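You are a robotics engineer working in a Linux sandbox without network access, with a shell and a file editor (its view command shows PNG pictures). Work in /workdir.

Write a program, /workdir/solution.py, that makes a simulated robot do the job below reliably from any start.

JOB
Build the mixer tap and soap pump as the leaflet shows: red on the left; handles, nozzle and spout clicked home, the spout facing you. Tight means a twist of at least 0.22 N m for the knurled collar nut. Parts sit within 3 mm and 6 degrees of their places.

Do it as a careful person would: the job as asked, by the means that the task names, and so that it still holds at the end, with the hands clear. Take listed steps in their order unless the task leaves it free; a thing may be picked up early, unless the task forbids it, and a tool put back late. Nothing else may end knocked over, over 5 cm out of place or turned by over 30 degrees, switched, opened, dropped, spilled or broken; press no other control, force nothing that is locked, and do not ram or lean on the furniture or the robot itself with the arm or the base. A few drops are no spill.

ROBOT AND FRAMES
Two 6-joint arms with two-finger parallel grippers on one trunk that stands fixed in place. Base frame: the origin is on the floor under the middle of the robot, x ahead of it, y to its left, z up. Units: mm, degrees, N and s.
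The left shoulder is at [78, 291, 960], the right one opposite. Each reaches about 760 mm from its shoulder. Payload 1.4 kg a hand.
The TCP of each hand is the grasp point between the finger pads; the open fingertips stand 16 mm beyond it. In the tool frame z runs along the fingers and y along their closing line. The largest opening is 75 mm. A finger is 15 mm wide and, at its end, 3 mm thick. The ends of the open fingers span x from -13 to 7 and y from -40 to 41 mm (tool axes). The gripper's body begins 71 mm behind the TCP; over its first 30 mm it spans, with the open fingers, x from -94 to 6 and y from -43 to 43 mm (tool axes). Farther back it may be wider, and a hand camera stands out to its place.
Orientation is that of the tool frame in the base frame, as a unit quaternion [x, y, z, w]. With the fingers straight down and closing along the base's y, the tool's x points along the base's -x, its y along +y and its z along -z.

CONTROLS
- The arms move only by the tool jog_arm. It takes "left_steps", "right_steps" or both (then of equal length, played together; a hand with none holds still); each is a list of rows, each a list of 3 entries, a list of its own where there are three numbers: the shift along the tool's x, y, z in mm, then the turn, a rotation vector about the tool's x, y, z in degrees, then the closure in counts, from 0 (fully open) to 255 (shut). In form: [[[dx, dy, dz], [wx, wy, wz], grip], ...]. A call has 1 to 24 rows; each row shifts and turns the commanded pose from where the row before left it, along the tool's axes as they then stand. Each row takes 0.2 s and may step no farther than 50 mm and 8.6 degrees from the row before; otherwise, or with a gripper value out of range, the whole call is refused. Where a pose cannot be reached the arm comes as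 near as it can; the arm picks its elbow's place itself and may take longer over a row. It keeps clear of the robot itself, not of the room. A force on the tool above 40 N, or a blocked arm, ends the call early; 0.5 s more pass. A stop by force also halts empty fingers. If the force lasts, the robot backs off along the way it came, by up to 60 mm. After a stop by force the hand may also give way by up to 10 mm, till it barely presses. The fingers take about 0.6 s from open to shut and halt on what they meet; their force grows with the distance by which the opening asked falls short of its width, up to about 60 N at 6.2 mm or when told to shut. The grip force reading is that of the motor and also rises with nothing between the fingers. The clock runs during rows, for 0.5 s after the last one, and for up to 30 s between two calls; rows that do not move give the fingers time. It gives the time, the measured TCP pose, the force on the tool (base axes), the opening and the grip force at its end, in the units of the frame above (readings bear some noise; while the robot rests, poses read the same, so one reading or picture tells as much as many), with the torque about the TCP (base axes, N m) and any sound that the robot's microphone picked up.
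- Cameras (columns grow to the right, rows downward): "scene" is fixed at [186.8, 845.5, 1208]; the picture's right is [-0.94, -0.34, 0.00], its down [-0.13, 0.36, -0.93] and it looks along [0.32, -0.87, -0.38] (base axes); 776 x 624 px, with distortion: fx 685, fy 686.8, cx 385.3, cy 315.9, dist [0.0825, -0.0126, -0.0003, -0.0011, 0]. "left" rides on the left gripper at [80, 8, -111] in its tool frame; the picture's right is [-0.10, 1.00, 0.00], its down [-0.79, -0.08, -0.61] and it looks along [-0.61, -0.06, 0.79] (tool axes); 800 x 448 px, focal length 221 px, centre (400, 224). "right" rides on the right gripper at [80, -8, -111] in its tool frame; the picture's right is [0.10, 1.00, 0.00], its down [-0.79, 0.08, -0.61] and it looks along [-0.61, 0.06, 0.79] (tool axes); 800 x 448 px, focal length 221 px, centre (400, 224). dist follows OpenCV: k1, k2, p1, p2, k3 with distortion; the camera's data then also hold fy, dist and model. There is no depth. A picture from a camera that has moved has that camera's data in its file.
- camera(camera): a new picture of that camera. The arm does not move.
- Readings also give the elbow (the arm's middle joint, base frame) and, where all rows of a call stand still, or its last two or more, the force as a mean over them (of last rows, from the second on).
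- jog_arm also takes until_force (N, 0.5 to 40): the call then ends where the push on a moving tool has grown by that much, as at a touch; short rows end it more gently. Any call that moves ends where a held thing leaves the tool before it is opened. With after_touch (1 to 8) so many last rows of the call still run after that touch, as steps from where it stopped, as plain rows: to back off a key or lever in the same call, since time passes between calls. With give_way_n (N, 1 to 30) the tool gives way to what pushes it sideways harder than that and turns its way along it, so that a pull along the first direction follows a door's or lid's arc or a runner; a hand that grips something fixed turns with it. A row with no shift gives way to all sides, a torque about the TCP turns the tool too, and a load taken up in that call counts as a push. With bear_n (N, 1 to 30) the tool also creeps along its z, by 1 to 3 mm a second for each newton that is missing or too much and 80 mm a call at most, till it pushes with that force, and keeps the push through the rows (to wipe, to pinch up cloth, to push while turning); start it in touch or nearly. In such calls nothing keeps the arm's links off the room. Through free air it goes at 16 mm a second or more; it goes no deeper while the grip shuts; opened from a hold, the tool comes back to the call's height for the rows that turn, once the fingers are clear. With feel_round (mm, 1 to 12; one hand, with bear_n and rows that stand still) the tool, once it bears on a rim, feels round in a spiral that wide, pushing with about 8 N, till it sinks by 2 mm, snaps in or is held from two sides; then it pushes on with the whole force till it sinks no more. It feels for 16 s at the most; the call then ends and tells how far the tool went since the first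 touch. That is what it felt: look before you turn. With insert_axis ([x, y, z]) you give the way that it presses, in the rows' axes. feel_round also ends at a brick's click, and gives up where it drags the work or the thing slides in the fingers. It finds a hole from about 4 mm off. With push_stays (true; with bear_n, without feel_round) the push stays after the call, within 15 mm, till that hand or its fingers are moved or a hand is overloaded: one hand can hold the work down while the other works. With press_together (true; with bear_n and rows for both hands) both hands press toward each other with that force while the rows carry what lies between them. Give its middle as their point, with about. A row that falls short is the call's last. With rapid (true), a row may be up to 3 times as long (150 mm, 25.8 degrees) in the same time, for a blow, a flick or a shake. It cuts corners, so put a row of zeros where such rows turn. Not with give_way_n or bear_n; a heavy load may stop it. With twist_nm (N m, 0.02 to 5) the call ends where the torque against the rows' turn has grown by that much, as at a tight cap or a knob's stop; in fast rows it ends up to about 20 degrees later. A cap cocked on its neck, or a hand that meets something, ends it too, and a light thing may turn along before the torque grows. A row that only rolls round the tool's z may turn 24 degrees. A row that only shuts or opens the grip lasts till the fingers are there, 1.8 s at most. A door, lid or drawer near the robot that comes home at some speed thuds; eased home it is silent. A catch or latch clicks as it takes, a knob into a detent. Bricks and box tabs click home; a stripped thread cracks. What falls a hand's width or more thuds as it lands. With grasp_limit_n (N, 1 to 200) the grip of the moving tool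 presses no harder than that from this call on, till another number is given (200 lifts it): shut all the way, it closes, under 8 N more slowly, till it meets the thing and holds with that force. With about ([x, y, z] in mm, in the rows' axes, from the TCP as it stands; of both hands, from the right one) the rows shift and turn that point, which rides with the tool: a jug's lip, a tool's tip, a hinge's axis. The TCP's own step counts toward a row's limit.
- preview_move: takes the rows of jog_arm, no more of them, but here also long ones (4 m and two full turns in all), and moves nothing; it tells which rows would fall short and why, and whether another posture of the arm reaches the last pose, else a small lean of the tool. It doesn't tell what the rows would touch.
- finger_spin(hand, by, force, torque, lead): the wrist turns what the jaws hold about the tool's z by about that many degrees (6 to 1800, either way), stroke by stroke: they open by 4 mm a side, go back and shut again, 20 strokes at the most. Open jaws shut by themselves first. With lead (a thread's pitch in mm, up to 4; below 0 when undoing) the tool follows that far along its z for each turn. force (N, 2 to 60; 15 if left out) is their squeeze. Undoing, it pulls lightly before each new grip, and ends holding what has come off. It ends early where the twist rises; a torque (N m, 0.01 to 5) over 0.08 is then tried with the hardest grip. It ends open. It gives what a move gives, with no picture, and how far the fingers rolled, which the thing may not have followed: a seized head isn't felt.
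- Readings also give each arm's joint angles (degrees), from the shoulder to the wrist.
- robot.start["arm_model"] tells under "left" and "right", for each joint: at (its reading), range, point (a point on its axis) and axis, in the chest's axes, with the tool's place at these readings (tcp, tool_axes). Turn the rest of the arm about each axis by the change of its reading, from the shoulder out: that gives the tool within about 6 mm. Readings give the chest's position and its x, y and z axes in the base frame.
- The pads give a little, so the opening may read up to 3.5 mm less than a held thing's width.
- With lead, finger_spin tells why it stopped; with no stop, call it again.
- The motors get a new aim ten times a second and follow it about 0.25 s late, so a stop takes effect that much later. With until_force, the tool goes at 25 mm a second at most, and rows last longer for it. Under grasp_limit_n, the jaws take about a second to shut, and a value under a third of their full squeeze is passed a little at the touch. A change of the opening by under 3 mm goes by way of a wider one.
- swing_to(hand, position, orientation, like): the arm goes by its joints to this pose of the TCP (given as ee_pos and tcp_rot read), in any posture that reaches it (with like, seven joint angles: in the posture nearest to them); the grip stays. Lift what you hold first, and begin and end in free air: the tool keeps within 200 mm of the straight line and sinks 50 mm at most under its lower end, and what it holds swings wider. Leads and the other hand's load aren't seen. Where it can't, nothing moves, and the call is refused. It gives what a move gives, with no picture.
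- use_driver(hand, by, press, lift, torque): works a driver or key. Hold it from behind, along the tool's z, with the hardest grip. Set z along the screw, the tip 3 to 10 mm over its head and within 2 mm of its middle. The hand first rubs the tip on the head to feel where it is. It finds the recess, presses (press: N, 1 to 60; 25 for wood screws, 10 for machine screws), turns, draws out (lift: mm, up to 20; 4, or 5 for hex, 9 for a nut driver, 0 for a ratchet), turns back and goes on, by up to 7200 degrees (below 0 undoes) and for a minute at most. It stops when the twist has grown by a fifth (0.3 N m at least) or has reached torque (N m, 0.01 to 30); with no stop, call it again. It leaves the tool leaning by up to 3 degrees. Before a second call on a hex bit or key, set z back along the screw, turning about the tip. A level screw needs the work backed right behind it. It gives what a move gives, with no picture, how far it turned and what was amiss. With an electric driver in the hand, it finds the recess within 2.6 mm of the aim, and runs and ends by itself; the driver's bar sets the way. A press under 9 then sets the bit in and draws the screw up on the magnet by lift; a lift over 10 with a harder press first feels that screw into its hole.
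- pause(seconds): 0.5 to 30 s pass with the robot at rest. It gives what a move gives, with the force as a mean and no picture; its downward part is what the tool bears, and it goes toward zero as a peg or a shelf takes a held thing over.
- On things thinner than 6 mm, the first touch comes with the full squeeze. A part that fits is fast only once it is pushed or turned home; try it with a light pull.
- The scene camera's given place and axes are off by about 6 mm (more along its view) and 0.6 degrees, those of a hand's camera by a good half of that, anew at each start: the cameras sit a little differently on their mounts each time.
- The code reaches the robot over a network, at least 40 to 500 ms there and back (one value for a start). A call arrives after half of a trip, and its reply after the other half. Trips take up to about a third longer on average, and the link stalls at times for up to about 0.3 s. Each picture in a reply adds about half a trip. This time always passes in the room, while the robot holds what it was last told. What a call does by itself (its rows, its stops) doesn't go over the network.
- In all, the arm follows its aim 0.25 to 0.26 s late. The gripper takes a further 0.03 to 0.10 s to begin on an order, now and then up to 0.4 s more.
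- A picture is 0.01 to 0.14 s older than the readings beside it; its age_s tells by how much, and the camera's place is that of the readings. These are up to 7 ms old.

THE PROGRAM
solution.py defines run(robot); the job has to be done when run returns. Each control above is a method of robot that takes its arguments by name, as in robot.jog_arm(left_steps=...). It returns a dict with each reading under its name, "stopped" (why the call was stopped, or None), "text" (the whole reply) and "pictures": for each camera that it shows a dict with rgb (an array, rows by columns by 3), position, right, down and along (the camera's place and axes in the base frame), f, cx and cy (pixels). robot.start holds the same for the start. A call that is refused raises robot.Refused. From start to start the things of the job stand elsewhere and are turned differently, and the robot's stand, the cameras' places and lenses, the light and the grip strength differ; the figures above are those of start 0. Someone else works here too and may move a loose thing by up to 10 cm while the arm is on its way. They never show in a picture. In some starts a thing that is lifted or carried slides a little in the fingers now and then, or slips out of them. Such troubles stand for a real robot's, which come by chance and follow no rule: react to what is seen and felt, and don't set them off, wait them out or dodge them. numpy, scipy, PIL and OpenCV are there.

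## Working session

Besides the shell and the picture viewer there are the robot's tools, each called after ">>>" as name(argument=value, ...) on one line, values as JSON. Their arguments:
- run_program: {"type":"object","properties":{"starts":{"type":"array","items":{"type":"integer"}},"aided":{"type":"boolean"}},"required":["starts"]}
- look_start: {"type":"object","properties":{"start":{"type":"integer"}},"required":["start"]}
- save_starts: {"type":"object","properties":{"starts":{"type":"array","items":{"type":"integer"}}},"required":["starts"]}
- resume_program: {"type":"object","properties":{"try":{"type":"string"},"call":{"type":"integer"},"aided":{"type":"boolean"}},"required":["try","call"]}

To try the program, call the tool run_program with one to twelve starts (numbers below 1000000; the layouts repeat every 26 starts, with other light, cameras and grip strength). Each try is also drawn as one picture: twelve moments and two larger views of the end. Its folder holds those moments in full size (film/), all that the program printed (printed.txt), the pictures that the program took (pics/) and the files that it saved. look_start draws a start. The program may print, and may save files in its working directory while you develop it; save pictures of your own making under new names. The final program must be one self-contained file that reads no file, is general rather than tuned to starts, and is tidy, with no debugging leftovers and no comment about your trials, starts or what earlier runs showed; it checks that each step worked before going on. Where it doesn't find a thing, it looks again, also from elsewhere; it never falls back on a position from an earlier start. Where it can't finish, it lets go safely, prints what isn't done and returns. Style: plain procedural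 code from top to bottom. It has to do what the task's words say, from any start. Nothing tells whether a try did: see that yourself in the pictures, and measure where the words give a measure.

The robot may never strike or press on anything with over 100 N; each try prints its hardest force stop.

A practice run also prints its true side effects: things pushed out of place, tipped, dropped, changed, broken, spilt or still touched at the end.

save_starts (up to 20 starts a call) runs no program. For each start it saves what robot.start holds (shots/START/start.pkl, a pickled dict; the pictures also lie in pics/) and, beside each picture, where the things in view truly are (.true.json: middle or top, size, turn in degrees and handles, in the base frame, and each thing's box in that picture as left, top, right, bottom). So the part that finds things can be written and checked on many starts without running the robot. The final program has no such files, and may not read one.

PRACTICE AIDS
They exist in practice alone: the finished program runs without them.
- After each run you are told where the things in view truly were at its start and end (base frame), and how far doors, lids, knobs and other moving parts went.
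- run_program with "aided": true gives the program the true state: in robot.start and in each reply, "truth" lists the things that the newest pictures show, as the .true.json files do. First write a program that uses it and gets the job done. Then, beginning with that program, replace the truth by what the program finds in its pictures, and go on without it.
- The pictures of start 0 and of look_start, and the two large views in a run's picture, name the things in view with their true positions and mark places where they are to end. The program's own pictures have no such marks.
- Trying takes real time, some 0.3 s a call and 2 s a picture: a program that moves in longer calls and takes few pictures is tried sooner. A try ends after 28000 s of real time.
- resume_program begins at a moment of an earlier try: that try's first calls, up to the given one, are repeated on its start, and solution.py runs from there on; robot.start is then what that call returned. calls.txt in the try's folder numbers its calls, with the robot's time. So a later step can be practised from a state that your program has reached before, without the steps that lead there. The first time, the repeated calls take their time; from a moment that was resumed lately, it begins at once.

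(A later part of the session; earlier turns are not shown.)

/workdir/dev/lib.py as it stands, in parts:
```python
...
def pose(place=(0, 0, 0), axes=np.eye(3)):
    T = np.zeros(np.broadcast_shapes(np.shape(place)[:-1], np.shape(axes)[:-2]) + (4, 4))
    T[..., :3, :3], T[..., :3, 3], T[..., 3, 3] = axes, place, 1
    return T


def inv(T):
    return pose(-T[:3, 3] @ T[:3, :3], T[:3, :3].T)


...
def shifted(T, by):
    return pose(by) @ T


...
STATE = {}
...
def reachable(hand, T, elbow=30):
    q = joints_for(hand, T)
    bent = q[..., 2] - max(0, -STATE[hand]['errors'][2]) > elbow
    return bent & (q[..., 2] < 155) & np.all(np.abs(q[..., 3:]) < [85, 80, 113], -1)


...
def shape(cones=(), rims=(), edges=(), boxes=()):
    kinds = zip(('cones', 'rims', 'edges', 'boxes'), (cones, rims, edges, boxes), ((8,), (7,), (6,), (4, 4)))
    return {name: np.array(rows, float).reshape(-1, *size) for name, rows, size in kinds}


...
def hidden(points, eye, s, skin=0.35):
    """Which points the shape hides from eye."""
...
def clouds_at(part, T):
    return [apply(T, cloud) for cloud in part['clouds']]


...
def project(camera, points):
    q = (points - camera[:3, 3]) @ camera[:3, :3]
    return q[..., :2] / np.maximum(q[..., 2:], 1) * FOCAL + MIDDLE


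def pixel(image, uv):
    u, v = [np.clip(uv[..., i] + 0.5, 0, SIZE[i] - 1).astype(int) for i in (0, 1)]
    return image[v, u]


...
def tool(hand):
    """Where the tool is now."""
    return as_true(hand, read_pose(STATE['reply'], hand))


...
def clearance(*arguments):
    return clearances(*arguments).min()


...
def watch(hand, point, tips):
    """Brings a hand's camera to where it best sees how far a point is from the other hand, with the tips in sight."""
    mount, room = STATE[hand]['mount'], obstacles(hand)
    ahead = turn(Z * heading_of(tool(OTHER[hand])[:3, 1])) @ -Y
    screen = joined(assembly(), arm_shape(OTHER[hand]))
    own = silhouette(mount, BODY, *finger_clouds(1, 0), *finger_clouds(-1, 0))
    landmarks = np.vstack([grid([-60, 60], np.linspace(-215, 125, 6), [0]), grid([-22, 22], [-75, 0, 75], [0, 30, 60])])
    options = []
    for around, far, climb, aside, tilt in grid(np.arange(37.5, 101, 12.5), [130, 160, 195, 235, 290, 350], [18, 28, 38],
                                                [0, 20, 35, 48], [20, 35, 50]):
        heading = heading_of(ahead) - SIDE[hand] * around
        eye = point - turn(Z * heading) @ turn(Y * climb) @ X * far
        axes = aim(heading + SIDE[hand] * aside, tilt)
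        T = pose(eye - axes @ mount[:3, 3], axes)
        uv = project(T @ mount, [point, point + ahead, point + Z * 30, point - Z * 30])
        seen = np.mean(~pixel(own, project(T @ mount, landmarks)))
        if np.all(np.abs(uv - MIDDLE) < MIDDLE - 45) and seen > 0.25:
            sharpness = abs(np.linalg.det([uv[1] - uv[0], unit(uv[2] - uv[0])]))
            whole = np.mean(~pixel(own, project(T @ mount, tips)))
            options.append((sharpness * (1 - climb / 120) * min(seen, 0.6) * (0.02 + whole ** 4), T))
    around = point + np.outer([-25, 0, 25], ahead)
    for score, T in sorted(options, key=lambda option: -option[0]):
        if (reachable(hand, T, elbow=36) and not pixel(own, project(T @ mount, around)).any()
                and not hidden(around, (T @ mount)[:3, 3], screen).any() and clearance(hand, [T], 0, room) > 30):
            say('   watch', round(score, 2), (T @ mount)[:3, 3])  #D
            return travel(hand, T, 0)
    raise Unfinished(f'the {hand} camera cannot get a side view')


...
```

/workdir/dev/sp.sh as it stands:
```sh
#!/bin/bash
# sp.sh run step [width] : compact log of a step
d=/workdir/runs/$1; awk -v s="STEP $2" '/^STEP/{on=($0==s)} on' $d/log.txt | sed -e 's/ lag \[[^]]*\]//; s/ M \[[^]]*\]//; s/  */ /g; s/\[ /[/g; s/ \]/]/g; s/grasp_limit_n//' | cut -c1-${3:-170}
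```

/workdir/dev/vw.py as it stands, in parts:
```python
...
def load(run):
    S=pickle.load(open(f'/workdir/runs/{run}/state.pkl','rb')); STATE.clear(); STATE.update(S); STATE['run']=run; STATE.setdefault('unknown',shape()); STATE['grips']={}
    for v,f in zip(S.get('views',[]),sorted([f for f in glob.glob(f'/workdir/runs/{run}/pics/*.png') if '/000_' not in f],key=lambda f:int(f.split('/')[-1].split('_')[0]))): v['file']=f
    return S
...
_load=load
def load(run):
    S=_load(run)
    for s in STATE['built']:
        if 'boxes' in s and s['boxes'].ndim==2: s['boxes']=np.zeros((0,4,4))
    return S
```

```bash
cd /workdir/dev; ./sp.sh 027_start37 "left collar nut" 200 | tail -60; tail -12 /workdir/runs/027_start28/log.txt | cut -c1-400
```

```text
 tap right [-0.28 -0.26 0.01 0.15 -1.06 -0.94] 0.61
 held [0.45 -0.02 -0. -0.14 -0.06 -0.02] [0.68 0.67] at [-0.01 75.01 90.7] [0.09 -0.59]
 miss [0.23 0.35 -0.12 0.08 -0.01 -0.28]
 262 l 508.5 [-6.1 77.6 110.4] h-30 t29.7 F [1.48, -1.04, -0.45] w 41.0 56.7 
 263 l 510.2 [-6.4 77.9 106.5] h-30 t29.7 F [1.84, -0.84, -0.5] w 41.0 56.8 
 264 l 512.4 [-5.6 78. 101.3] h-30 t29.8 F [0.88, -0.49, -0.36] w 41.0 56.3 
 265 l 514.4 [-5.5 77.7 96.] h-30 t29.9 F [0.54, -0.49, -0.46] w 41.0 56.5 
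 266 l 516.3 [-5.5 77.1 91.2] h-30 t30.0 F [0.23, -0.29, -0.5] w 41.0 56.3 
 267 l 518.2 [-5.6 77.9 84.6] h-30 t29.9 F [0.15, -0.02, -0.36] w 41.0 56.8 
 268 l 520.2 [-5.9 78.1 80.4] h-30 t29.9 F [0.11, -0.08, 3.28] w 40.5 55.9 
 BASE 57.6 []
 269 l 521.4 [-5.8 78.2 80.5] h-30 t29.9 F [0.8, 1.1, 1.5] w 40.5 55.7 
 270 l 522.9 [-5.2 78.1 80.2] h-30 t30.1 F [0.86, -0.73, 0.7] w 54.5 0.1 
 271 l 524.8 [-3.9 76.3 111.3] h-30 t30.6 F [-1.24, 0.79, -0.19] w 54.5 0.1 
 tap left [-0.14 0.18 0.22 -0.45 -1.23 -0.42] 0.5
 tap right [-0.34 -0.24 -0.06 0.48 -1.37 -1.09] 0.61
 seen nut 0 [0.46 0.64 0.73 0.72 0.61 0.47 0.35 0.24 0.19 0.15 0.12 0.11 0.11 0.15 0.19]
 stroke left 24 115 -0.71
 travel [-309.28 -302.76 191.46] (20, array([44., 44.]), np.float64(44.0), np.float64(191.0))
 274 r 529.3 [-307. -303.8 191.2] h-21 t14.9 F [-0.2, -0.4, 0.6] w 0.0 45.2 
 travel [-9.04 71.93 122.05] (10, array([26., 32.]), np.float64(26.0), np.float64(122.0))
 275 l 532.3 [-10.2 70.7 121.2] h19 t45.0 F [-1.1, 1.8, 0.2] w 54.5 0.2 
 276 l 533.5 [-9.9 71.2 120.4] h19 t45.0 F [0.21, -0.01, 0.28] w 58.8 0.0 
 277 l 535.6 [-9.4 70.8 77.] h19 t45.0 F [2.1, -1.7, 0.2] w 58.8 0.0 
 278 l 536.7 [-9.2 69.5 77.3] h23 t44.9 F [-0.4, -0.2, -0.4] w 55.6 0.0 
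 279 l 538.7 [-9.9 71.3 75.5] h24 t45.1 F [-0.68, 0.93, 0.26] w 40.5 22.8 {'': 25} 
 280 l 542.4 [-0.7 85.3 75.1] h-91 t44.4 F [-3.7, 1.5, -0.5] w 40.7 21.7 {'twist_nm': 0.12} 
 281 l 546.6 [-9.5 69.9 75.8] h24 t45.2 F [-1.8, 2.1, 0.7] w 55.3 0.1 
 282 l 548.5 [-10.2 71.3 74.9] h24 t45.0 F [-0.41, 0.36, 0.38] w 41.1 23.3 {'': 25} 
 283 l 552.3 [-1. 85.4 74.2] h-91 t44.3 F [-4.4, 2.6, -0.1] w 40.7 22.4 {'twist_nm': 0.12} 
 284 l 556.5 [-9.7 69.6 74.9] h23 t44.8 F [-1.3, 2.3, 0.0] w 54.9 0.1 
 285 l 558.4 [-10. 71.2 72.8] h24 t45.1 F [0.25, -0.03, 0.11] w 41.7 23.8 {'': 25} 
 286 l 562.2 [0. 86.4 72.2] h-91 t43.6 F [-3.8, 1.2, -0.4] w 41.7 22.9 {'twist_nm': 0.12} 
 287 l 566.3 [-9.6 70.3 75.2] h24 t45.2 F [-2.7, 2.1, -0.9] w 55.6 0.0 
 288 l 568.3 [-10.4 70.9 74.4] h24 t45.1 F [-0.5, 0.54, 0.11] w 41.7 24.0 {'': 25} 
 289 l 572.4 [-0.7 85.7 73.8] h-91 t44.4 F [-3.1, 1.9, 0.0] w 41.7 24.2 {'twist_nm': 0.12} 
 290 l 576.5 [-9.9 70.5 74.5] h24 t44.9 F [-2.0, 2.4, -0.5] w 55.9 0.1 
 291 l 578.5 [-10.5 71.3 73.3] h24 t44.9 F [-1.2, 1.4, 0.07] w 41.3 23.8 {'': 25} 
 292 l 582.7 [-0.7 85.8 73.1] h-91 t44.2 F [-2.6, 1.7, 0.2] w 41.4 23.3 {'twist_nm': 0.12} 
 293 l 586.8 [-10.1 70.1 74.1] h23 t45.2 F [-1.1, 1.5, -0.1] w 55.2 0.0 
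 294 l 588.8 [-10.3 71.6 73.3] h24 t45.1 F [-0.46, 0.37, 0.62] w 40.7 21.9 {'': 25} 
 295 l 594.5 [-0.6 85.7 73.3] h-91 t44.2 F [1.6, 0.1, 0.0] w 40.5 21.8 {'twist_nm': 0.12} 
 296 l 598.7 [-10.1 69.7 73.5] h23 t45.1 F [1.8, -1.8, 0.3] w 55.4 0.1 
 297 l 600.8 [-10.1 71.3 72.3] h24 t45.0 F [-0.45, 0.52, 0.33] w 40.9 23.0 {'': 25} 
 298 l 604.5 [-0.5 86.2 72.2] h-91 t44.3 F [-1.2, 1.9, -0.1] w 40.8 21.6 {'twist_nm': 0.12} 
 299 l 608.7 [-10.1 70.3 72.6] h23 t45.0 F [-1.0, 0.7, -0.4] w 54.5 0.1 
 300 l 610.9 [-10.4 71.1 71.4] h24 t44.9 F [-0.86, 0.82, 0.14] w 41.4 22.2 {'': 25} 
 301 l 616.6 [-0.3 86.4 71.4] h-91 t44.3 F [-0.5, 0.3, -0.9] w 41.4 22.7 {'twist_nm': 0.12} 
 302 l 620.8 [-10.9 70.9 71.8] h24 t44.9 F [-3.1, 3.5, 0.5] w 55.2 0.1 
 303 l 622.7 [-10.5 71.3 70.9] h24 t44.6 F [-0.77, 1.06, -0.16] w 41.7 23.8 {'': 25} 
 304 l 626.6 [-0.2 86.7 71.1] h-91 t44.0 F [3.0, 0.3, 1.0] w 41.7 24.2 {'twist_nm': 0.12} 
 305 l 630.9 [-10.2 71. 72.3] h24 t45.0 F [-2.3, 2.7, -0.7] w 54.6 0.0 
 306 l 632.7 [-10. 71.7 71.7] h24 t45.1 F [0.41, -0.52, 0.58] w 41.6 24.3 {'': 25} 
 307 l 637.6 [-0.5 85.9 71.8] h-91 t44.4 F [0.7, 1.0, 0.4] w 41.6 24.4 {'twist_nm': 0.12} 
 308 l 641.8 [-10. 70.6 71.2] h24 t44.9 F [-1.7, 2.3, -0.3] w 55.5 0.1 
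 309 l 643.5 [-10.8 71. 69.8] h24 t44.6 F [-0.4, 0.88, -0.12] w 46.1 23.7 {'': 25} 
FAILED the nut is not on its thread 
 travel [-302.72 449.94 215.1] (28, array([6., 44.]), np.float64(6.0), np.float64(215.0))
 310 l 645.4 [-34.3 77.6 104.7] h24 t43.5 F [1.7, -1.6, 0.4] w 30.9 0.1 stopped in row 4 (left hand): the held thing left the tool; the commanded pose is now the measured one stopped in row 4 (left ha
 311 l 646.8 [-34.6 77.7 164.4] h24 t43.5 F [1.3, -1.5, 0.9] w 0.3 10.5 
PLAN soap pump flange right True [-171.66 -289.73  -57.01] -> [   0.  -170.   -22.6] hold 0 tilt 30 headings [0, 20] lean 0
   travel [-310.87  359.46  200.05] (10, array([44., 44.]), np.float64(44.0), np.float64(200.0))
  154 l 349.4 [-274.7  209.1  109.1] h-12 t30.9 lag [  44.1 -165.9   73.1] F [-0.8, 0.5, -0.1] M [-0.03, -0.01, -0.02] w 24.9 0.0   left hand out of reach, approached as far as the arm can: row 1 (row 1: the arm would meet the robot's body; short by 21.0 mm and 4.0 degrees)
MISHAP the left arm was stopped on its way 154
PLAN soap pump flange right True [-171.66 -289.73  -57.01] -> [   0.  -170.   -22.6] hold 0 tilt 30 headings [30, 20] lean 0
   travel [-310.87  359.46  200.05] (10, array([44., 44.]), np.float64(44.0), np.float64(200.0))
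  155 l 350.8 [-274.7  209.1  109.1] h-12 t30.9 lag [  44.1 -165.9   73.1] F [-0.6, 0.6, 0.0] M [0.04, -0.01, 0.0] w 24.9 0.2   left hand out of reach, approached as far as the arm can: row 1 (row 1: the arm would meet the robot's body; short by 21.0 mm and 4.0 degrees)
MISHAP the left arm was stopped on its way 155
FAILED the left arm was stopped on its way 
   travel [-310.87  359.46  200.05] (10, array([44., 44.]), np.float64(44.0), np.float64(200.0))
  156 l 351.9 [-274.7  209.1  109.2] h-12 t30.9 lag [  44.1 -165.9   73. ] F [0.5, 1.2, -0.1] M [-0.02, -0.03, 0.0] w 24.9 0.1   left hand out of reach, approached as far as the arm can: row 1 (row 1: the arm would meet the robot's body; short by 20.0 mm and 4.0 degrees)
  157 l 353.1 [-274.  210.  168.] h-12 t30.8 lag [0.2 1.1 1.2] F [0.0, 0.4, -0.2] M [0.03, -0.05, -0.01] w 24.9 0.1   
```

```bash
cd /workdir/dev; grep -h "out of reach" /workdir/runs/02[3-7]_*/log.txt | sed 's/ lag.*w [0-9.]* [0-9.]* / /' | cut -c1-330 | uniq -f3 | head -30; grep -B8 "MISHAP the left arm was stopped on its way 148" /workdir/runs/027_start28/log.txt | cut -c1-220
```

```text
  672 r 1407.9 [ -56.7 -301.7  114.3] h-77 t65.9   right hand out of reach, approached as far as the arm can: row 3 (row 3: joint 4 at its end (1 is at the shoulder); short by 11.0 mm and 0.0 degrees) | stops so far: 2, the hardest at 52 N
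  702 r 1482.4 [ -29.1 -272.1   93.1] h-83 t57.8   right hand out of reach, approached as far as the arm can: row 7 (row 7: joint 4 at its end (1 is at the shoulder); short by 6.0 mm and 2.0 degrees) | stops so far: 2, the hardest at 52 N
  705 r 1486.2 [ -26.1 -273.3   72.2] h-84 t60.4   right hand out of reach, approached as far as the arm can: row 1 (row 1: joint 4, 6 at its end (1 is at the shoulder); short by 8.0 mm and 4.0 degrees) | stops so far: 2, the hardest at 52 N
  706 r 1487.3 [ -26.3 -273.8   70.3] h-84 t59.9   right hand out of reach, approached as far as the arm can: row 1 (row 1: joint 4, 6 at its end (1 is at the shoulder); short by 7.0 mm and 4.0 degrees) | stops so far: 2, the hardest at 52 N
  710 r 1494.0 [ -27.6 -273.4   74.3] h-85 t59.3   right hand out of reach, approached as far as the arm can: row 2 (row 2: joint 4, 6 at its end (1 is at the shoulder); short by 11.0 mm and 0.0 degrees) | stops so far: 2, the hardest at 52 N
  711 r 1495.2 [ -28.7 -274.2   85.8] h-84 t59.1   right hand out of reach, approached as far as the arm can: row 2 (row 2: joint 4, 6 at its end (1 is at the shoulder); short by 12.0 mm and 1.0 degrees) | stops so far: 2, the hardest at 52 N
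  712 r 1496.5 [ -29.7 -276.    96.2] h-84 t58.9   right hand out of reach, approached as far as the arm can: row 2 (row 2: joint 4 at its end (1 is at the shoulder); short by 13.0 mm and 0.0 degrees) | stops so far: 2, the hardest at 52 N
  716 r 1503.2 [ -54.5 -264.2  121.8] h-81 t53.7   right hand out of reach, approached as far as the arm can: row 4 (row 4: joint 4 at its end (1 is at the shoulder); short by 5.0 mm and 1.0 degrees) | stops so far: 2, the hardest at 52 N
  1008 l 2297.1 [91.6 87.  41.5] h-76 t45.3   left hand out of reach, approached as far as the arm can: row 1 (row 1: the arm is stretched; short by 10.0 mm and 2.0 degrees)
  148 l 340.8 [-274.8  209.4  108.8] h-12 t30.7   left hand out of reach, approached as far as the arm can: row 8 (row 8: the arm would meet the robot's body; short by 40.0 mm and 8.0 degrees)
  149 l 342.4 [-274.8  209.2  108.9] h-12 t30.9   left hand out of reach, approached as far as the arm can: row 1 (row 1: the arm would meet the robot's body; short by 21.0 mm and 4.0 degrees)
  150 l 343.8 [-274.8  209.2  108.9] h-12 t30.9   left hand out of reach, approached as far as the arm can: row 1 (row 1: the arm would meet the robot's body; short by 20.0 mm and 4.0 degrees)
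  151 l 345.3 [-274.8  209.2  109. ] h-12 t30.9   left hand out of reach, approached as far as the arm can: row 1 (row 1: the arm would meet the robot's body; short by 20.0 mm and 4.0 degrees)
  152 l 346.8 [-274.7  209.1  109. ] h-12 t30.9   left hand out of reach, approached as far as the arm can: row 1 (row 1: the arm would meet the robot's body; short by 21.0 mm and 4.0 degrees)
  153 l 348.1 [-274.7  209.1  109.1] h-12 t30.9   left hand out of reach, approached as far as the arm can: row 1 (row 1: the arm would meet the robot's body; short by 21.0 mm and 4.0 degrees)
  156 l 351.9 [-274.7  209.1  109.2] h-12 t30.9   left hand out of reach, approached as far as the arm can: row 1 (row 1: the arm would meet the robot's body; short by 20.0 mm and 4.0 degrees)
  144 l 333.1 [-217.2   -7.   -41.2] h-60 t52.4 lag [-9.   4.4  1.9] F [-1.99, 1.92, 5.06] M [-0.05, -0.01, -0.03] w 10.6 47.3   
  145 l 334.4 [-217.6   -7.5  -40.8] h-60 t52.5 lag [-8.2  3.7  2.8] F [0.2, -0.6, -0.3] M [0.0, 0.0, -0.01] w 10.6 47.3   
  146 l 335.8 [-220.8   -3.1  -45.2] h-60 t51.1 lag [-1.3  3.   1.4] F [0.07, 0.02, -0.1] M [0.01, 0.04, 0.0] w 24.9 0.1   
  147 l 337.6 [-222.1   -3.2  -16.2] h-60 t50.9 lag [-0.2  1.7  1.7] F [0.21, -0.24, -1.18] M [-0.01, 0.0, -0.05] w 24.9 0.1   
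STEP soap pump flange
PLAN soap pump flange right True [-171.66 -289.73  -57.01] -> [   0.  -170.   -22.6] hold 0 tilt 30 headings [10, 20] lean 0
   travel [-310.87  359.46  200.05] (23, array([17., 44.]), np.float64(17.0), np.float64(200.0))
  148 l 340.8 [-274.8  209.4  108.8] h-12 t30.7 lag [  44.2 -165.6   73.4] F [0.1, -0.2, -0.2] M [0.0, -0.02, 0.0] w 24.9 0.1   left hand out of reach, approached as far as the arm can: row 8 (row 8: the arm would meet t
MISHAP the left arm was stopped on its way 148
```

```bash
cd /workdir/dev; f(){ echo "=== $1 $2"; grep -B${3:-6} -A${4:-6} "MISHAP.* $2\$" /workdir/runs/027_start$1/log.txt | sed -e 's/ lag \[[^]]*\]//; s/ M \[[^]]*\]//; s/  */ /g; s/np.float64//g' | cut -c1-240; }; f 26 712 12 14; f 43 513 10 10; f 43 367; f 33 575; f 33 695; f 33 719
```

```text
=== 26 712
 locate handle [ 0.02 5.21 -5.49] 0.38
 travel [168.69 257.32 11.54] (3, array([19., 27.]), (19.0), (12.0))
 704 l 1509.3 [167.9 256.5 10.4] h-38 t49.6 F [3.7, -0.1, -1.7] w 74.7 0.0 
 705 l 1511.7 [168.4 256.9 -9.4] h-39 t49.7 F [-2.52, 0.02, 0.47] w 74.7 0.1 
 locate handle [ 0.73 0.89 -4.78] 0.35
 707 l 1514.5 [166.1 256.7 -38.2] h-38 t50.0 F [1.96, 0.19, -0.63] w 74.7 0.0 
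 708 l 1516.9 [166.5 256.7 -37.8] h-38 t50.2 F [0.64, 0.67, 0.69] w 66.0 7.3 {'grasp_limit_n': 7} 
 709 l 1518.2 [166.1 256.4 -37.8] h-38 t50.1 F [-0.52, 0.27, 0.03] w 65.4 21.0 {'grasp_limit_n': 25} 
 710 l 1519.5 [166. 256.4 -37.9] h-38 t50.1 F [-0.04, -0.1, 0.28] w 64.8 57.8 {'grasp_limit_n': 200} 
 711 l 1521.2 [164.8 257.1 -6.4] h-38 t49.5 F [-3.4, 0.1, -0.5] w 64.8 58.0 
 travel [-10.31 74.95 133.06] (16, array([30., 23.]), (23.0), (144.0))
 712 l 1525.7 [-13.2 75.9 130. ] h-0 t49.4 F [-1.5, 1.4, -1.0] w 64.8 57.7 
MISHAP the right camera cannot get a side view 712
 713 l 1528.5 [-13.2 75.8 130.1] h-0 t49.4 F [-0.78, 0.37, -0.48] w 64.8 57.8 
 714 l 1529.6 [-11.7 75.7 139.4] h-0 t49.4 F [-1.7, 1.1, -1.5] w 64.8 57.7 
 travel [-182.96 55.12 -14.94] (13, array([32., 25.]), (21.0), (143.0))
 715 l 1533.7 [-184.9 56.8 -16.3] h-30 t49.1 F [-0.7, 0.1, -0.1] w 64.8 57.8 
 716 l 1535.7 [-184.7 57.6 -35.6] h-30 t49.2 F [0.05, 0.13, -0.01] w 64.8 57.9 
 717 l 1537.6 [-184.8 57. -38.9] h-30 t49.1 F [0.2, 0.06, -0.39] w 64.8 57.3 
 718 l 1539.5 [-182.3 55.1 -40.9] h-30 t49.9 F [-1.21, 0.88, 2.46] w 64.8 57.7 
 719 l 1541.8 [-178.8 52.4 -41.4] h-30 t51.4 F [-2.21, 1.42, 6.9] w 64.8 57.7 
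 720 l 1543.1 [-179.8 52.4 -40.6] h-30 t51.2 F [0.6, 0.0, -0.1] w 64.8 57.5 
 721 l 1544.8 [-182. 54. -43.1] h-30 t50.8 F [-0.09, 0.21, 0.33] w 75.0 0.0 
 722 l 1546.9 [-183.5 55.8 -15.8] h-30 t49.9 F [0.01, 0.72, -1.13] w 75.0 0.0 
PLAN red handle left True [-169.36 46.88 -65. ] -> [ 0. 75. 76.] hold 0 tilt 30 headings [-30, 0] lean 0
 travel [-131.76 25.13 13.87] (18, array([16., 18.]), (16.0), (15.0))
 723 l 1550.3 [-132. 25. 14.7] h-30 t0.1 F [-0.3, 1.7, 0.2] w 75.0 0.1 
=== 43 513
 505 l 1019.7 [-35.3 281.9 6.7] h-0 t29.8 F [1.4, -0.9, 0.2] w 67.0 0.1 
 506 l 1021.9 [-35.9 282.8 -14.1] h-0 t30.1 F [-0.06, 0.01, 0.97] w 67.0 0.1 
 locate shroud [ 0. 1.12 -1.33] 0.59
 508 l 1024.3 [-34.6 280.4 -40.6] h-0 t30.1 F [-0.23, 0.16, -0.22] w 67.0 0.1 
 509 l 1026.8 [-34.3 280.5 -41.1] h0 t29.7 F [-0.1, 0.06, -0.08] w 48.0 9.9 {'grasp_limit_n': 7} 
 510 l 1027.9 [-34.5 280.5 -41. ] h0 t29.7 F [0.55, 0.14, 0.03] w 47.7 24.8 {'grasp_limit_n': 25} 
 511 l 1029.0 [-34.6 280.4 -40.9] h0 t29.5 F [-0.24, 0.09, -0.02] w 47.3 50.4 {'grasp_limit_n': 200} 
 512 l 1030.6 [-35.3 279.7 -6.8] h-0 t29.5 F [-0.7, -0.1, -1.5] w 47.3 50.5 
 travel [ -5.8 77.09 131.28] (14, array([37., 29.]), (22.0), (141.0))
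 513 l 1034.7 [ -7.5 75.6 126.5] h-20 t28.9 F [2.4, -0.2, -0.9] w 47.3 50.3 
MISHAP the right camera cannot get a side view 513
 514 l 1037.5 [ -7.3 75.6 126.5] h-20 t28.9 F [0.44, -0.21, -0.74] w 47.3 51.4 
 515 l 1038.5 [ -7.9 76. 136.5] h-20 t29.2 F [0.1, 0.5, -0.4] w 47.3 50.1 
 travel [-177.98 -95.29 -16.72] (16, array([32., 25.]), (25.0), (146.0))
 516 l 1043.0 [-176. -94.2 -13.9] h-50 t29.4 F [-0.2, 1.3, 0.8] w 47.3 49.6 
 517 l 1044.9 [-175.4 -94.3 -33.8] h-49 t29.1 F [-0.45, 0.92, 0.01] w 47.3 50.5 
 518 l 1046.7 [-175.3 -93.9 -37.8] h-49 t29.1 F [-0.02, 0.58, -0.19] w 47.3 50.1 
 519 l 1048.4 [-175.3 -93.5 -41.7] h-49 t29.1 F [0.06, 0.35, 0.47] w 47.3 50.5 
 520 l 1050.3 [-173.4 -96.7 -43.4] h-50 t29.9 F [-1.28, 2.29, 8.65] w 47.3 50.0 
 521 l 1051.5 [-173.8 -97.3 -42.4] h-50 t29.9 F [-0.9, 1.6, 3.1] w 47.3 50.4 
 522 l 1053.4 [-173.3 -97.4 -42.1] h-50 t30.1 F [-0.22, 0.68, 0.43] w 61.4 0.1 
=== 43 367
 363 r 716.2 [-204.4 86.4 -43.6] h60 t30.1 F [0.05, 0.23, 0.26] w 41.4 5.7 {'grasp_limit_n': 7} 
 364 r 717.3 [-204.3 86.4 -43.6] h60 t30.1 F [0.02, 0.15, -0.11] w 41.0 23.8 {'grasp_limit_n': 25} 
 365 r 718.5 [-204.3 86.4 -43.6] h60 t30.1 F [-0.16, 0.32, 0.16] w 40.7 50.3 {'grasp_limit_n': 200} 
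 366 r 720.0 [-205.4 85.4 -10.7] h60 t29.8 F [0.5, -0.6, -2.0] w 40.7 49.7 
 travel [ -5.59 -78.23 129.73] (16, array([32., 27.]), (23.0), (141.0))
 367 r 724.0 [-62.8 -77.6 91.4] h36 t30.1 F [2.3, 1.5, -1.0] w 0.0 39.0 stopped in row 14 (right hand): the held thing left the tool; the commanded pose is now the measured one stopped in row 14 (right hand): the held thing left the tool; t
MISHAP the right arm was stopped on its way 367
 368 r 725.3 [-63.1 -77.6 91. ] h36 t30.1 F [1.47, 1.02, 0.0] w 0.0 39.0 
 369 r 726.9 [-63.5 -77.8 91.2] h36 t30.1 F [0.43, 0.08, -0.22] w 13.7 0.1 
 370 r 728.8 [-63.6 -77.5 121.6] h36 t30.4 F [0.04, -0.06, -0.68] w 13.7 0.2 
LOOK ['nut'] [-90. -75. -53.]
 travel [-110.04 -57.15 50.78] (14, array([27., 44.]), (27.0), (121.0))
 371 r 733.0 [-109.4 -56.7 50.7] h-240 t0.1 F [-1.9, -1.5, -0.1] w 13.7 0.0 
=== 33 575
 571 r 1053.0 [ -60.8 -470.6 -39.7] h-49 t29.7 F [0.02, 0.05, 0.26] w 24.2 4.4 {'grasp_limit_n': 7} 
 572 r 1054.0 [ -60.7 -470.6 -39.6] h-49 t29.7 F [-0.2, 0.27, 0.19] w 24.2 23.5 {'grasp_limit_n': 25} 
 573 r 1055.0 [ -60.7 -470.6 -39.6] h-49 t29.7 F [0.01, 0.05, 0.03] w 23.5 49.7 {'grasp_limit_n': 200} 
 574 r 1056.5 [ -62.1 -470.2 -7.3] h-49 t29.7 F [0.1, 0.6, -1.3] w 23.5 50.0 
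 travel [-151.04 -5.23 -16.48] (25, array([37., 25.]), (22.0), (15.0))
 575 r 1059.4 [-207. -355.1 12.1] h-2 t21.4 F [-1.2, 0.7, 0.6] w 0.1 39.1 stopped in row 9 (right hand): the held thing left the tool; the commanded pose is now the measured one stopped in row 9 (right hand): the held thing left the tool; t
MISHAP the right arm was stopped on its way 575
 576 r 1060.6 [-206.9 -355.1 12.1] h-2 t21.4 F [-0.71, -0.23, 0.6] w 0.1 39.2 
 577 r 1062.0 [-206.9 -355. 12.1] h-2 t21.4 F [0.25, 0.1, 0.18] w 14.0 0.0 
 578 r 1063.8 [-207.1 -354.5 40.6] h-2 t21.4 F [-0.08, 0.2, -0.87] w 14.0 0.0 
LOOK ['nozzle'] [-180. -375. -53.]
 travel [-146.15 -388. 16.49] (8, array([44., 44.]), (44.0), (42.0))
 579 r 1066.5 [-146. -388.4 16.8] h-37 t0.4 F [-0.4, 0.2, -0.1] w 14.0 0.0 
=== 33 695
 691 l 1253.0 [ 43.1 201.3 -35.9] h-39 t30.0 F [-0.16, 0.02, 0.94] w 65.8 6.6 {'grasp_limit_n': 7} 
 692 l 1254.0 [ 43.1 200.9 -35.9] h-39 t30.0 F [0.41, 0.09, 2.39] w 65.3 22.9 {'grasp_limit_n': 25} 
 693 l 1255.1 [ 43.2 201.1 -35.8] h-39 t30.0 F [-0.29, 0.07, 1.77] w 64.8 49.7 {'grasp_limit_n': 200} 
 694 l 1256.5 [ 42. 200.6 -3.6] h-39 t29.7 F [0.0, 0.0, -1.0] w 64.8 49.7 
 travel [-158.03 2.96 -11.74] (16, array([33., 25.]), (25.0), (16.0))
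 695 l 1259.1 [-93.7 176.9 14.8] h-36 t28.2 F [-0.7, 0.2, -0.2] w 0.1 37.3 stopped in row 8 (left hand): the held thing left the tool; the commanded pose is now the measured one stopped in row 8 (left hand): the held thing left the tool; th
MISHAP the left arm was stopped on its way 695
 696 l 1260.4 [-93.6 177.1 14.9] h-36 t28.2 F [-0.13, 0.24, -0.27] w 0.1 37.7 
 697 l 1261.8 [-94.3 178. 14.6] h-36 t28.3 F [0.67, -0.23, -0.13] w 14.4 0.1 
 698 l 1263.6 [-94.1 177.4 43.1] h-36 t28.2 F [0.44, -0.21, -0.45] w 14.4 0.1 
LOOK ['handle'] [-90. 195. -53.]
 travel [-59.25 195.03 20.95] (9, array([44., 44.]), (44.0), (45.0))
 699 l 1266.7 [-59.8 195.1 20.6] h15 t0.1 F [-2.9, -0.2, 0.3] w 14.4 0.0 
=== 33 719
 715 l 1300.8 [-39.7 204.3 -36. ] h-41 t29.8 F [-1.12, 0.43, 1.45] w 65.7 6.0 {'grasp_limit_n': 7} 
 716 l 1301.9 [-39.7 204.3 -36. ] h-41 t29.8 F [-1.14, 0.29, 2.04] w 65.4 22.9 {'grasp_limit_n': 25} 
 717 l 1302.9 [-39.7 204.3 -36. ] h-41 t29.8 F [-0.92, 0.38, 2.27] w 65.0 49.1 {'grasp_limit_n': 200} 
 718 l 1304.3 [-41.6 204.5 -3.4] h-41 t29.6 F [0.0, -1.1, -1.6] w 65.0 49.7 
 travel [-158.91 3.4 -11.95] (13, array([36., 25.]), (25.0), (18.0))
 719 l 1308.6 [-161. 3.8 -12. ] h-31 t29.6 F [0.2, 0.1, 0.7] w 0.1 36.1 stopped in row 13 (left hand): the held thing left the tool; the commanded pose is now the measured one stopped in row 13 (left hand): the held thing left the tool; the
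MISHAP the left arm was stopped on its way 719
 720 l 1309.9 [-161. 3.8 -12. ] h-31 t29.6 F [-0.16, 0.0, -0.14] w 0.1 36.2 
 721 l 1311.3 [-161. 3.8 -12. ] h-31 t29.6 F [-0.11, -0.07, 0.02] w 13.8 0.1 
 722 l 1313.1 [-161.4 3. 16. ] h-31 t29.6 F [0.26, -0.01, -0.76] w 13.8 0.0 
LOOK ['handle'] [-150. 15. -53.]
 travel [-146.28 -15.52 20.95] (11, array([44., 44.]), (44.0), (21.0))
 723 l 1316.3 [-146.1 -15.8 22.1] h-67 t0.3 F [-1.4, 2.2, -0.4] w 13.8 0.0 
```

```bash
cd /workdir/dev; export OMP_NUM_THREADS=1; grep -h "   watch" /workdir/runs/027_*/log.txt | awk '{print $2}' | sort -n | awk '{a[NR]=$1} END{for(i=1;i<=NR;i+=8) printf "%s ",a[i]; print ""}'; for s in 43 26 27; do awk '/^STEP/{s=$0} /   watch/{print s, $0}' /workdir/runs/027_start$s/log.txt; done; cat > w16.py <<'E'
from vw import *
from vw import _load
import lib,time,inspect,collections
S=_load('027_start43'); L=[r for r in S['log'] if r['call']==513][0]
M=pickle.load(open('/workdir/runs/027_start43/mark_trim_ring.pkl','rb')); STATE['built']=M['built']; STATE['loose']=M['loose']; STATE['reply']=L; STATE['unknown']=shape()
part=[p for p in M['loose'] if p['kind']=='shroud'][0]; goal=pose((0,75,91)); STATE['left']['load']=dict(part,held=inv(tool('left'))@shifted(goal,Z*17))
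src=inspect.getsource(lib.watch)
src=src[:src.index("        if (reachable")]+'''        c=(bool(reachable(hand,T,36)),bool(reachable(hand,T,30)),not pixel(own, project(T @ mount, around)).any(),not hidden(around, (T @ mount)[:3, 3], screen).any(),clearance(hand,[T],0,room))
        if c[1]: print(round(score,2),(T@mount)[:3,3].round(),T[:3,3].round(),c)
'''
exec(src,vars(lib)); lib.watch('right',goal[:3,3]+Z*10,np.array([c.mean(0) for c in clouds_at(part,goal)]))
print(STATE['right']['errors'])
E
python3 w16.py | head -70
```

```text
0.7 0.8 0.81 0.85 0.87 0.9 0.92 0.96 0.98 0.98 0.99 0.99 0.99 1.0 1.04 
STEP soap pump flange    watch 0.91 [-117.23    1.2   124.33]
STEP spout bush    watch 0.98 [-149.99  165.69  148.82]
STEP red cartridge    watch 0.99 [ -86.48 -131.09  148.02]
STEP blue cartridge    watch 0.98 [-119.4   113.93  148.02]
STEP left collar nut    watch 0.9 [-129.07 -107.46  173.62]
STEP right collar nut    watch 0.98 [-120.7   113.1   173.62]
STEP trim ring    watch 0.98 [-149.12  166.48  157.82]
STEP left shroud    watch 0.9 [-129.67 -107.04  173.62]
STEP right shroud    watch 0.95 [-156.76   84.31  173.62]
STEP soap pump    watch 0.86 [-116.63    1.61  145.73]
STEP soap nozzle    watch 0.95 [-127.49   13.57  135.02]
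STEP red handle    watch 0.85 [ -59.29 -140.49  173.62]
STEP blue handle    watch 0.85 [-59.06 140.55 173.62]
STEP spout    watch 0.8 [-272.64   41.68  178.91]
STEP soap pump flange    watch 0.83 [-125.61   -4.85  124.33]
STEP spout bush    watch 1.04 [-62.37 174.65 136.46]
STEP red cartridge    watch 0.98 [ -85.49 -131.5   148.02]
STEP blue cartridge    watch 1.04 [-30.83 107.87 135.66]
STEP left collar nut    watch 0.9 [-128.5  -107.86  173.62]
STEP right collar nut    watch 0.95 [-128.27  108.02  173.62]
STEP trim ring    watch 0.98 [-122.44  186.98  157.82]
STEP left shroud    watch 0.9 [-128.98 -107.52  173.62]
STEP right shroud    watch 1.18 [-124.73 -212.25  161.26]
STEP soap pump    watch 0.83 [-126.     -5.15  145.73]
STEP soap nozzle    watch 0.95 [-127.52   13.55  135.02]
STEP red handle    watch 0.85 [ -58.8  -140.63  173.62]
STEP blue handle    watch 0.77 [-103.2   123.25  173.62]
STEP spout    watch 0.8 [-262.07   85.96  178.91]
STEP soap pump flange    watch 0.91 [-118.57    0.28  124.33]
STEP spout bush    watch 0.98 [-149.91  165.76  148.82]
STEP red cartridge    watch 1.01 [-118.72 -114.36  148.02]
STEP blue cartridge    watch 0.98 [-119.16  114.08  148.02]
STEP left collar nut    watch 0.98 [-158.83  -82.24  173.62]
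STEP right collar nut    watch 0.98 [-119.79  113.69  173.62]
STEP trim ring    watch 0.98 [-150.91  164.86  157.82]
STEP left shroud    watch 0.98 [-158.88  -82.18  173.62]
STEP right shroud    watch 1.2 [ -92.73 -235.61  161.26]
STEP soap pump    watch 0.86 [-119.21   -0.17  145.73]
STEP soap nozzle    watch 0.98 [-118.8    19.31  135.02]
STEP red handle    watch 0.87 [ -58.2  -140.79  173.62]
STEP blue handle    watch 0.85 [-58.07 140.82 173.62]
STEP spout    watch 0.8 [-272.82   40.47  178.91]
1.25 [-88. -49. 150.] [ 38. -26. 106.] (True, True, True, False, np.float64(-7.1884414569855295))
1.21 [-107.   14.  141.] [ 23. -21. 131.] (True, True, True, False, np.float64(-25.402213487513585))
1.14 [-113.  -27.  150.] [ 15. -32. 106.] (True, True, True, False, np.float64(-6.964309685442174))
1.14 [-113.  -27.  150.] [ 22. -33. 140.] (True, True, True, False, np.float64(-8.281621678260663))
1.11 [-132.   -0.  150.] [ -2. -35. 140.] (True, True, True, False, np.float64(-8.93982224329109))
1.08 [-118.   39.  141.] [  2. -23. 131.] (True, True, True, False, np.float64(-38.4638529977449))
1.06 [-72. -96. 161.] [ 46. -46. 117.] (True, True, True, False, np.float64(15.337846975051463))
1.05 [-138.  -49.  161.] [ -3. -55. 151.] (True, True, True, False, np.float64(20.6127837567726))
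1.05 [-92.  -8. 141.] [ 43. -13. 131.] (True, True, True, False, np.float64(-22.373315199657554))
1.03 [-105.  -20.  176.] [ 23. -24. 131.] (False, True, True, False, np.float64(-15.28567525653382))
1.02 [-107.  -76.  161.] [ 18. -53. 117.] (True, True, True, False, np.float64(15.109339698325318))
0.99 [-132.   -0.  150.] [ -9. -32. 106.] (True, True, True, False, np.float64(-6.926824559999673))
0.94 [-138.  -49.  161.] [-10. -54. 117.] (True, True, True, False, np.float64(14.965560984751054))
0.94 [-107.  -76.  161.] [  2. -55.  85.] (False, True, True, False, np.float64(1.489446103695201))
0.92 [-100.  -65.  193.] [ 26. -42. 148.] (True, True, True, False, np.float64(8.584931223982409))
0.92 [-88. -49. 150.] [ 29.   2. 106.] (True, True, True, False, np.float64(-22.382501064643392))
0.91 [-161.  -17.  161.] [-31. -51. 151.] (True, True, True, False, np.float64(18.727282536412474))
0.91 [-132.   -0.  150.] [-24. -27.  74.] (False, True, True, False, np.float64(-4.996472567140202))
0.9 [-129. -107.  174.] [  3. -83. 163.] (True, True, True, False, np.float64(45.0))
0.89 [-123.    5.  176.] [  1. -27. 131.] (False, True, True, False, np.float64(-16.352702314065574))
0.88 [ -87. -131.  174.] [ 31. -81. 129.] (True, True, True, False, np.float64(38.26607023749851))
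0.88 [-145.   30.  150.] [-26. -32. 140.] (True, True, True, False, np.float64(-14.697524815912004))
0.87 [-166.  -75.  174.] [-31. -80. 163.] (True, True, True, False, np.float64(45.0))
0.87 [ -40. -145.  174.] [ 64. -71. 129.] (True, True, True, False, np.float64(45.0))
0.86 [-138.  -49.  161.] [-26. -53.  85.] (True, True, True, False, np.float64(7.018002265911329))
0.85 [-129. -107.  174.] [ -4. -84. 129.] (True, True, True, False, np.float64(24.908240325035752))
0.85 [-107.   14.  141.] [ 27.  10. 131.] (True, True, True, False, np.float64(-34.63500291669214))
0.85 [-128.  -41.  193.] [ -0. -45. 148.] (True, True, True, False, np.float64(8.358267474150281))
0.84 [-113.  -27.  150.] [ 13.  -3. 106.] (True, True, True, False, np.float64(-22.443921759803892))
0.83 [-107.  -76.  161.] [ 25. -52. 151.] (True, True, True, False, np.float64(21.47862873994481))
0.81 [-161.  -17.  161.] [-38. -49. 117.] (True, True, True, False, np.float64(14.80740878077448))
0.81 [ -87. -131.  174.] [ 16. -87.  97.] (True, True, True, False, np.float64(10.416917372552641))
0.8 [-107. -179.  191.] [  17. -127.  180.] (True, True, True, False, np.float64(45.0))
0.79 [ -81. -116.  211.] [ 37. -67. 167.] (True, True, True, False, np.float64(44.00667999453353))
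0.79 [-145.   30.  150.] [-32. -28. 106.] (True, True, True, False, np.float64(-17.813423799160873))
0.78 [-166.  -75.  174.] [-38. -80. 129.] (True, True, True, False, np.float64(37.85424815777994))
0.78 [-72. -96. 161.] [ 31. -21. 117.] (True, True, True, False, np.float64(-5.39516380825497))
0.78 [-129. -107.  174.] [-20. -86.  97.] (True, True, True, False, np.float64(6.493108832245684))
0.78 [-132.   -0.  150.] [  3.  -5. 140.] (True, True, True, False, np.float64(-30.20201511734404))
0.77 [-160. -150.  191.] [ -27. -126.  180.] (True, True, True, False, np.float64(45.0))
0.77 [-120.  -94.  211.] [  5. -71. 167.] (True, True, True, False, np.float64(42.85950480858621))
0.77 [-105.  -20.  176.] [ 21.   4. 131.] (False, True, True, False, np.float64(-29.1198023498421))
0.76 [-118.   39.  141.] [ 13.   5. 131.] (True, True, True, False, np.float64(-39.77197492899627))
0.76 [-194.  -36.  174.] [-64. -70. 163.] (True, True, True, False, np.float64(45.0))
0.75 [-107.  -76.  161.] [ 10. -26. 117.] (True, True, True, False, np.float64(-9.428829608413873))
0.75 [-88. -49. 150.] [ 12.  30. 106.] (True, True, True, False, np.float64(-33.798222022080054))
0.74 [-161.  -17.  161.] [-53. -44.  85.] (True, True, True, False, np.float64(18.629429668357872))
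0.74 [-138.  -49.  161.] [ -5. -24. 151.] (True, True, True, False, np.float64(-0.796866838308631))
0.74 [-107.  -76.  161.] [ -5. -31.  85.] (False, True, True, False, np.float64(-11.956851097401696))
0.73 [-150.  -10.  193.] [-26. -42. 148.] (True, True, True, False, np.float64(7.280998765565812))
0.73 [-132.   -0.  150.] [ -5.  -4. 106.] (True, True, True, False, np.float64(-22.412053183217672))
0.73 [-72. -96. 161.] [ 52. -44. 151.] (True, True, True, False, np.float64(21.412941779191442))
0.72 [-177.   20.  161.] [-57. -42. 151.] (True, True, True, False, np.float64(5.966117552850207))
0.72 [-145.   30.  150.] [-45. -20.  74.] (True, True, True, False, np.float64(-11.736952026447305))
0.72 [-166.  -75.  174.] [-54. -78.  97.] (True, True, True, False, np.float64(28.372595910692766))
0.71 [-107. -179.  191.] [  10. -129.  146.] (True, True, True, False, np.float64(45.0))
0.71 [-205. -110.  191.] [ -70. -115.  180.] (True, True, True, False, np.float64(45.0))
0.7 [ -50. -196.  191.] [  54. -122.  146.] (True, True, True, False, np.float64(45.0))
0.7 [-154.  -64.  211.] [-26. -69. 167.] (True, True, True, False, np.float64(40.50557184321222))
0.7 [-113.  -27.  150.] [ 20.  -2. 140.] (True, True, True, False, np.float64(-26.150896819066084))
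0.7 [-88. -49. 150.] [ 45. -25. 140.] (True, True, True, False, np.float64(-5.202576663043162))
0.69 [-138.  -49.  161.] [-12. -25. 117.] (True, True, True, False, np.float64(-12.481469897753577))
0.69 [-160. -150.  191.] [ -34. -127.  146.] (True, True, True, False, np.float64(45.0))
0.69 [-59. -65. 150.] [ 21.  34. 106.] (False, True, True, False, np.float64(-33.439037831328946))
0.69 [-100.  -65.  193.] [ 18. -15. 148.] (True, True, True, False, np.float64(-12.539183310019453))
0.68 [-113.  -27.  150.] [  2.  29. 106.] (True, True, True, False, np.float64(-35.83647049026325))
0.68 [-138.  -49.  161.] [-28. -27.  85.] (True, True, True, False, np.float64(-11.850351827360477))
0.67 [-194.  -36.  174.] [-71. -68. 129.] (True, True, True, False, np.float64(45.0))
0.67 [-129. -107.  174.] [ -5. -54. 163.] (True, True, True, False, np.float64(36.27780532673971))
0.66 [-120.  -94.  211.] [-10. -73. 135.] (False, True, True, False, np.float64(31.530265377911686))Traceback (most recent call last):
  File "/workdir/dev/w16.py", line 11, in <module>
    exec(src,vars(lib)); lib.watch('right',goal[:3,3]+Z*10,np.array([c.mean(0) for c in clouds_at(part,goal)]))
                         ~~~~~~~~~^^^^^^^^^^^^^^^^^^^^^^^^^^^^^^^^^^^^^^^^^^^^^^^^^^^^^^^^^^^^^^^^^^^^^^^^^^^^^
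  File "<string>", line 24, in watch
BrokenPipeError: [Errno 32] Broken pipe
```

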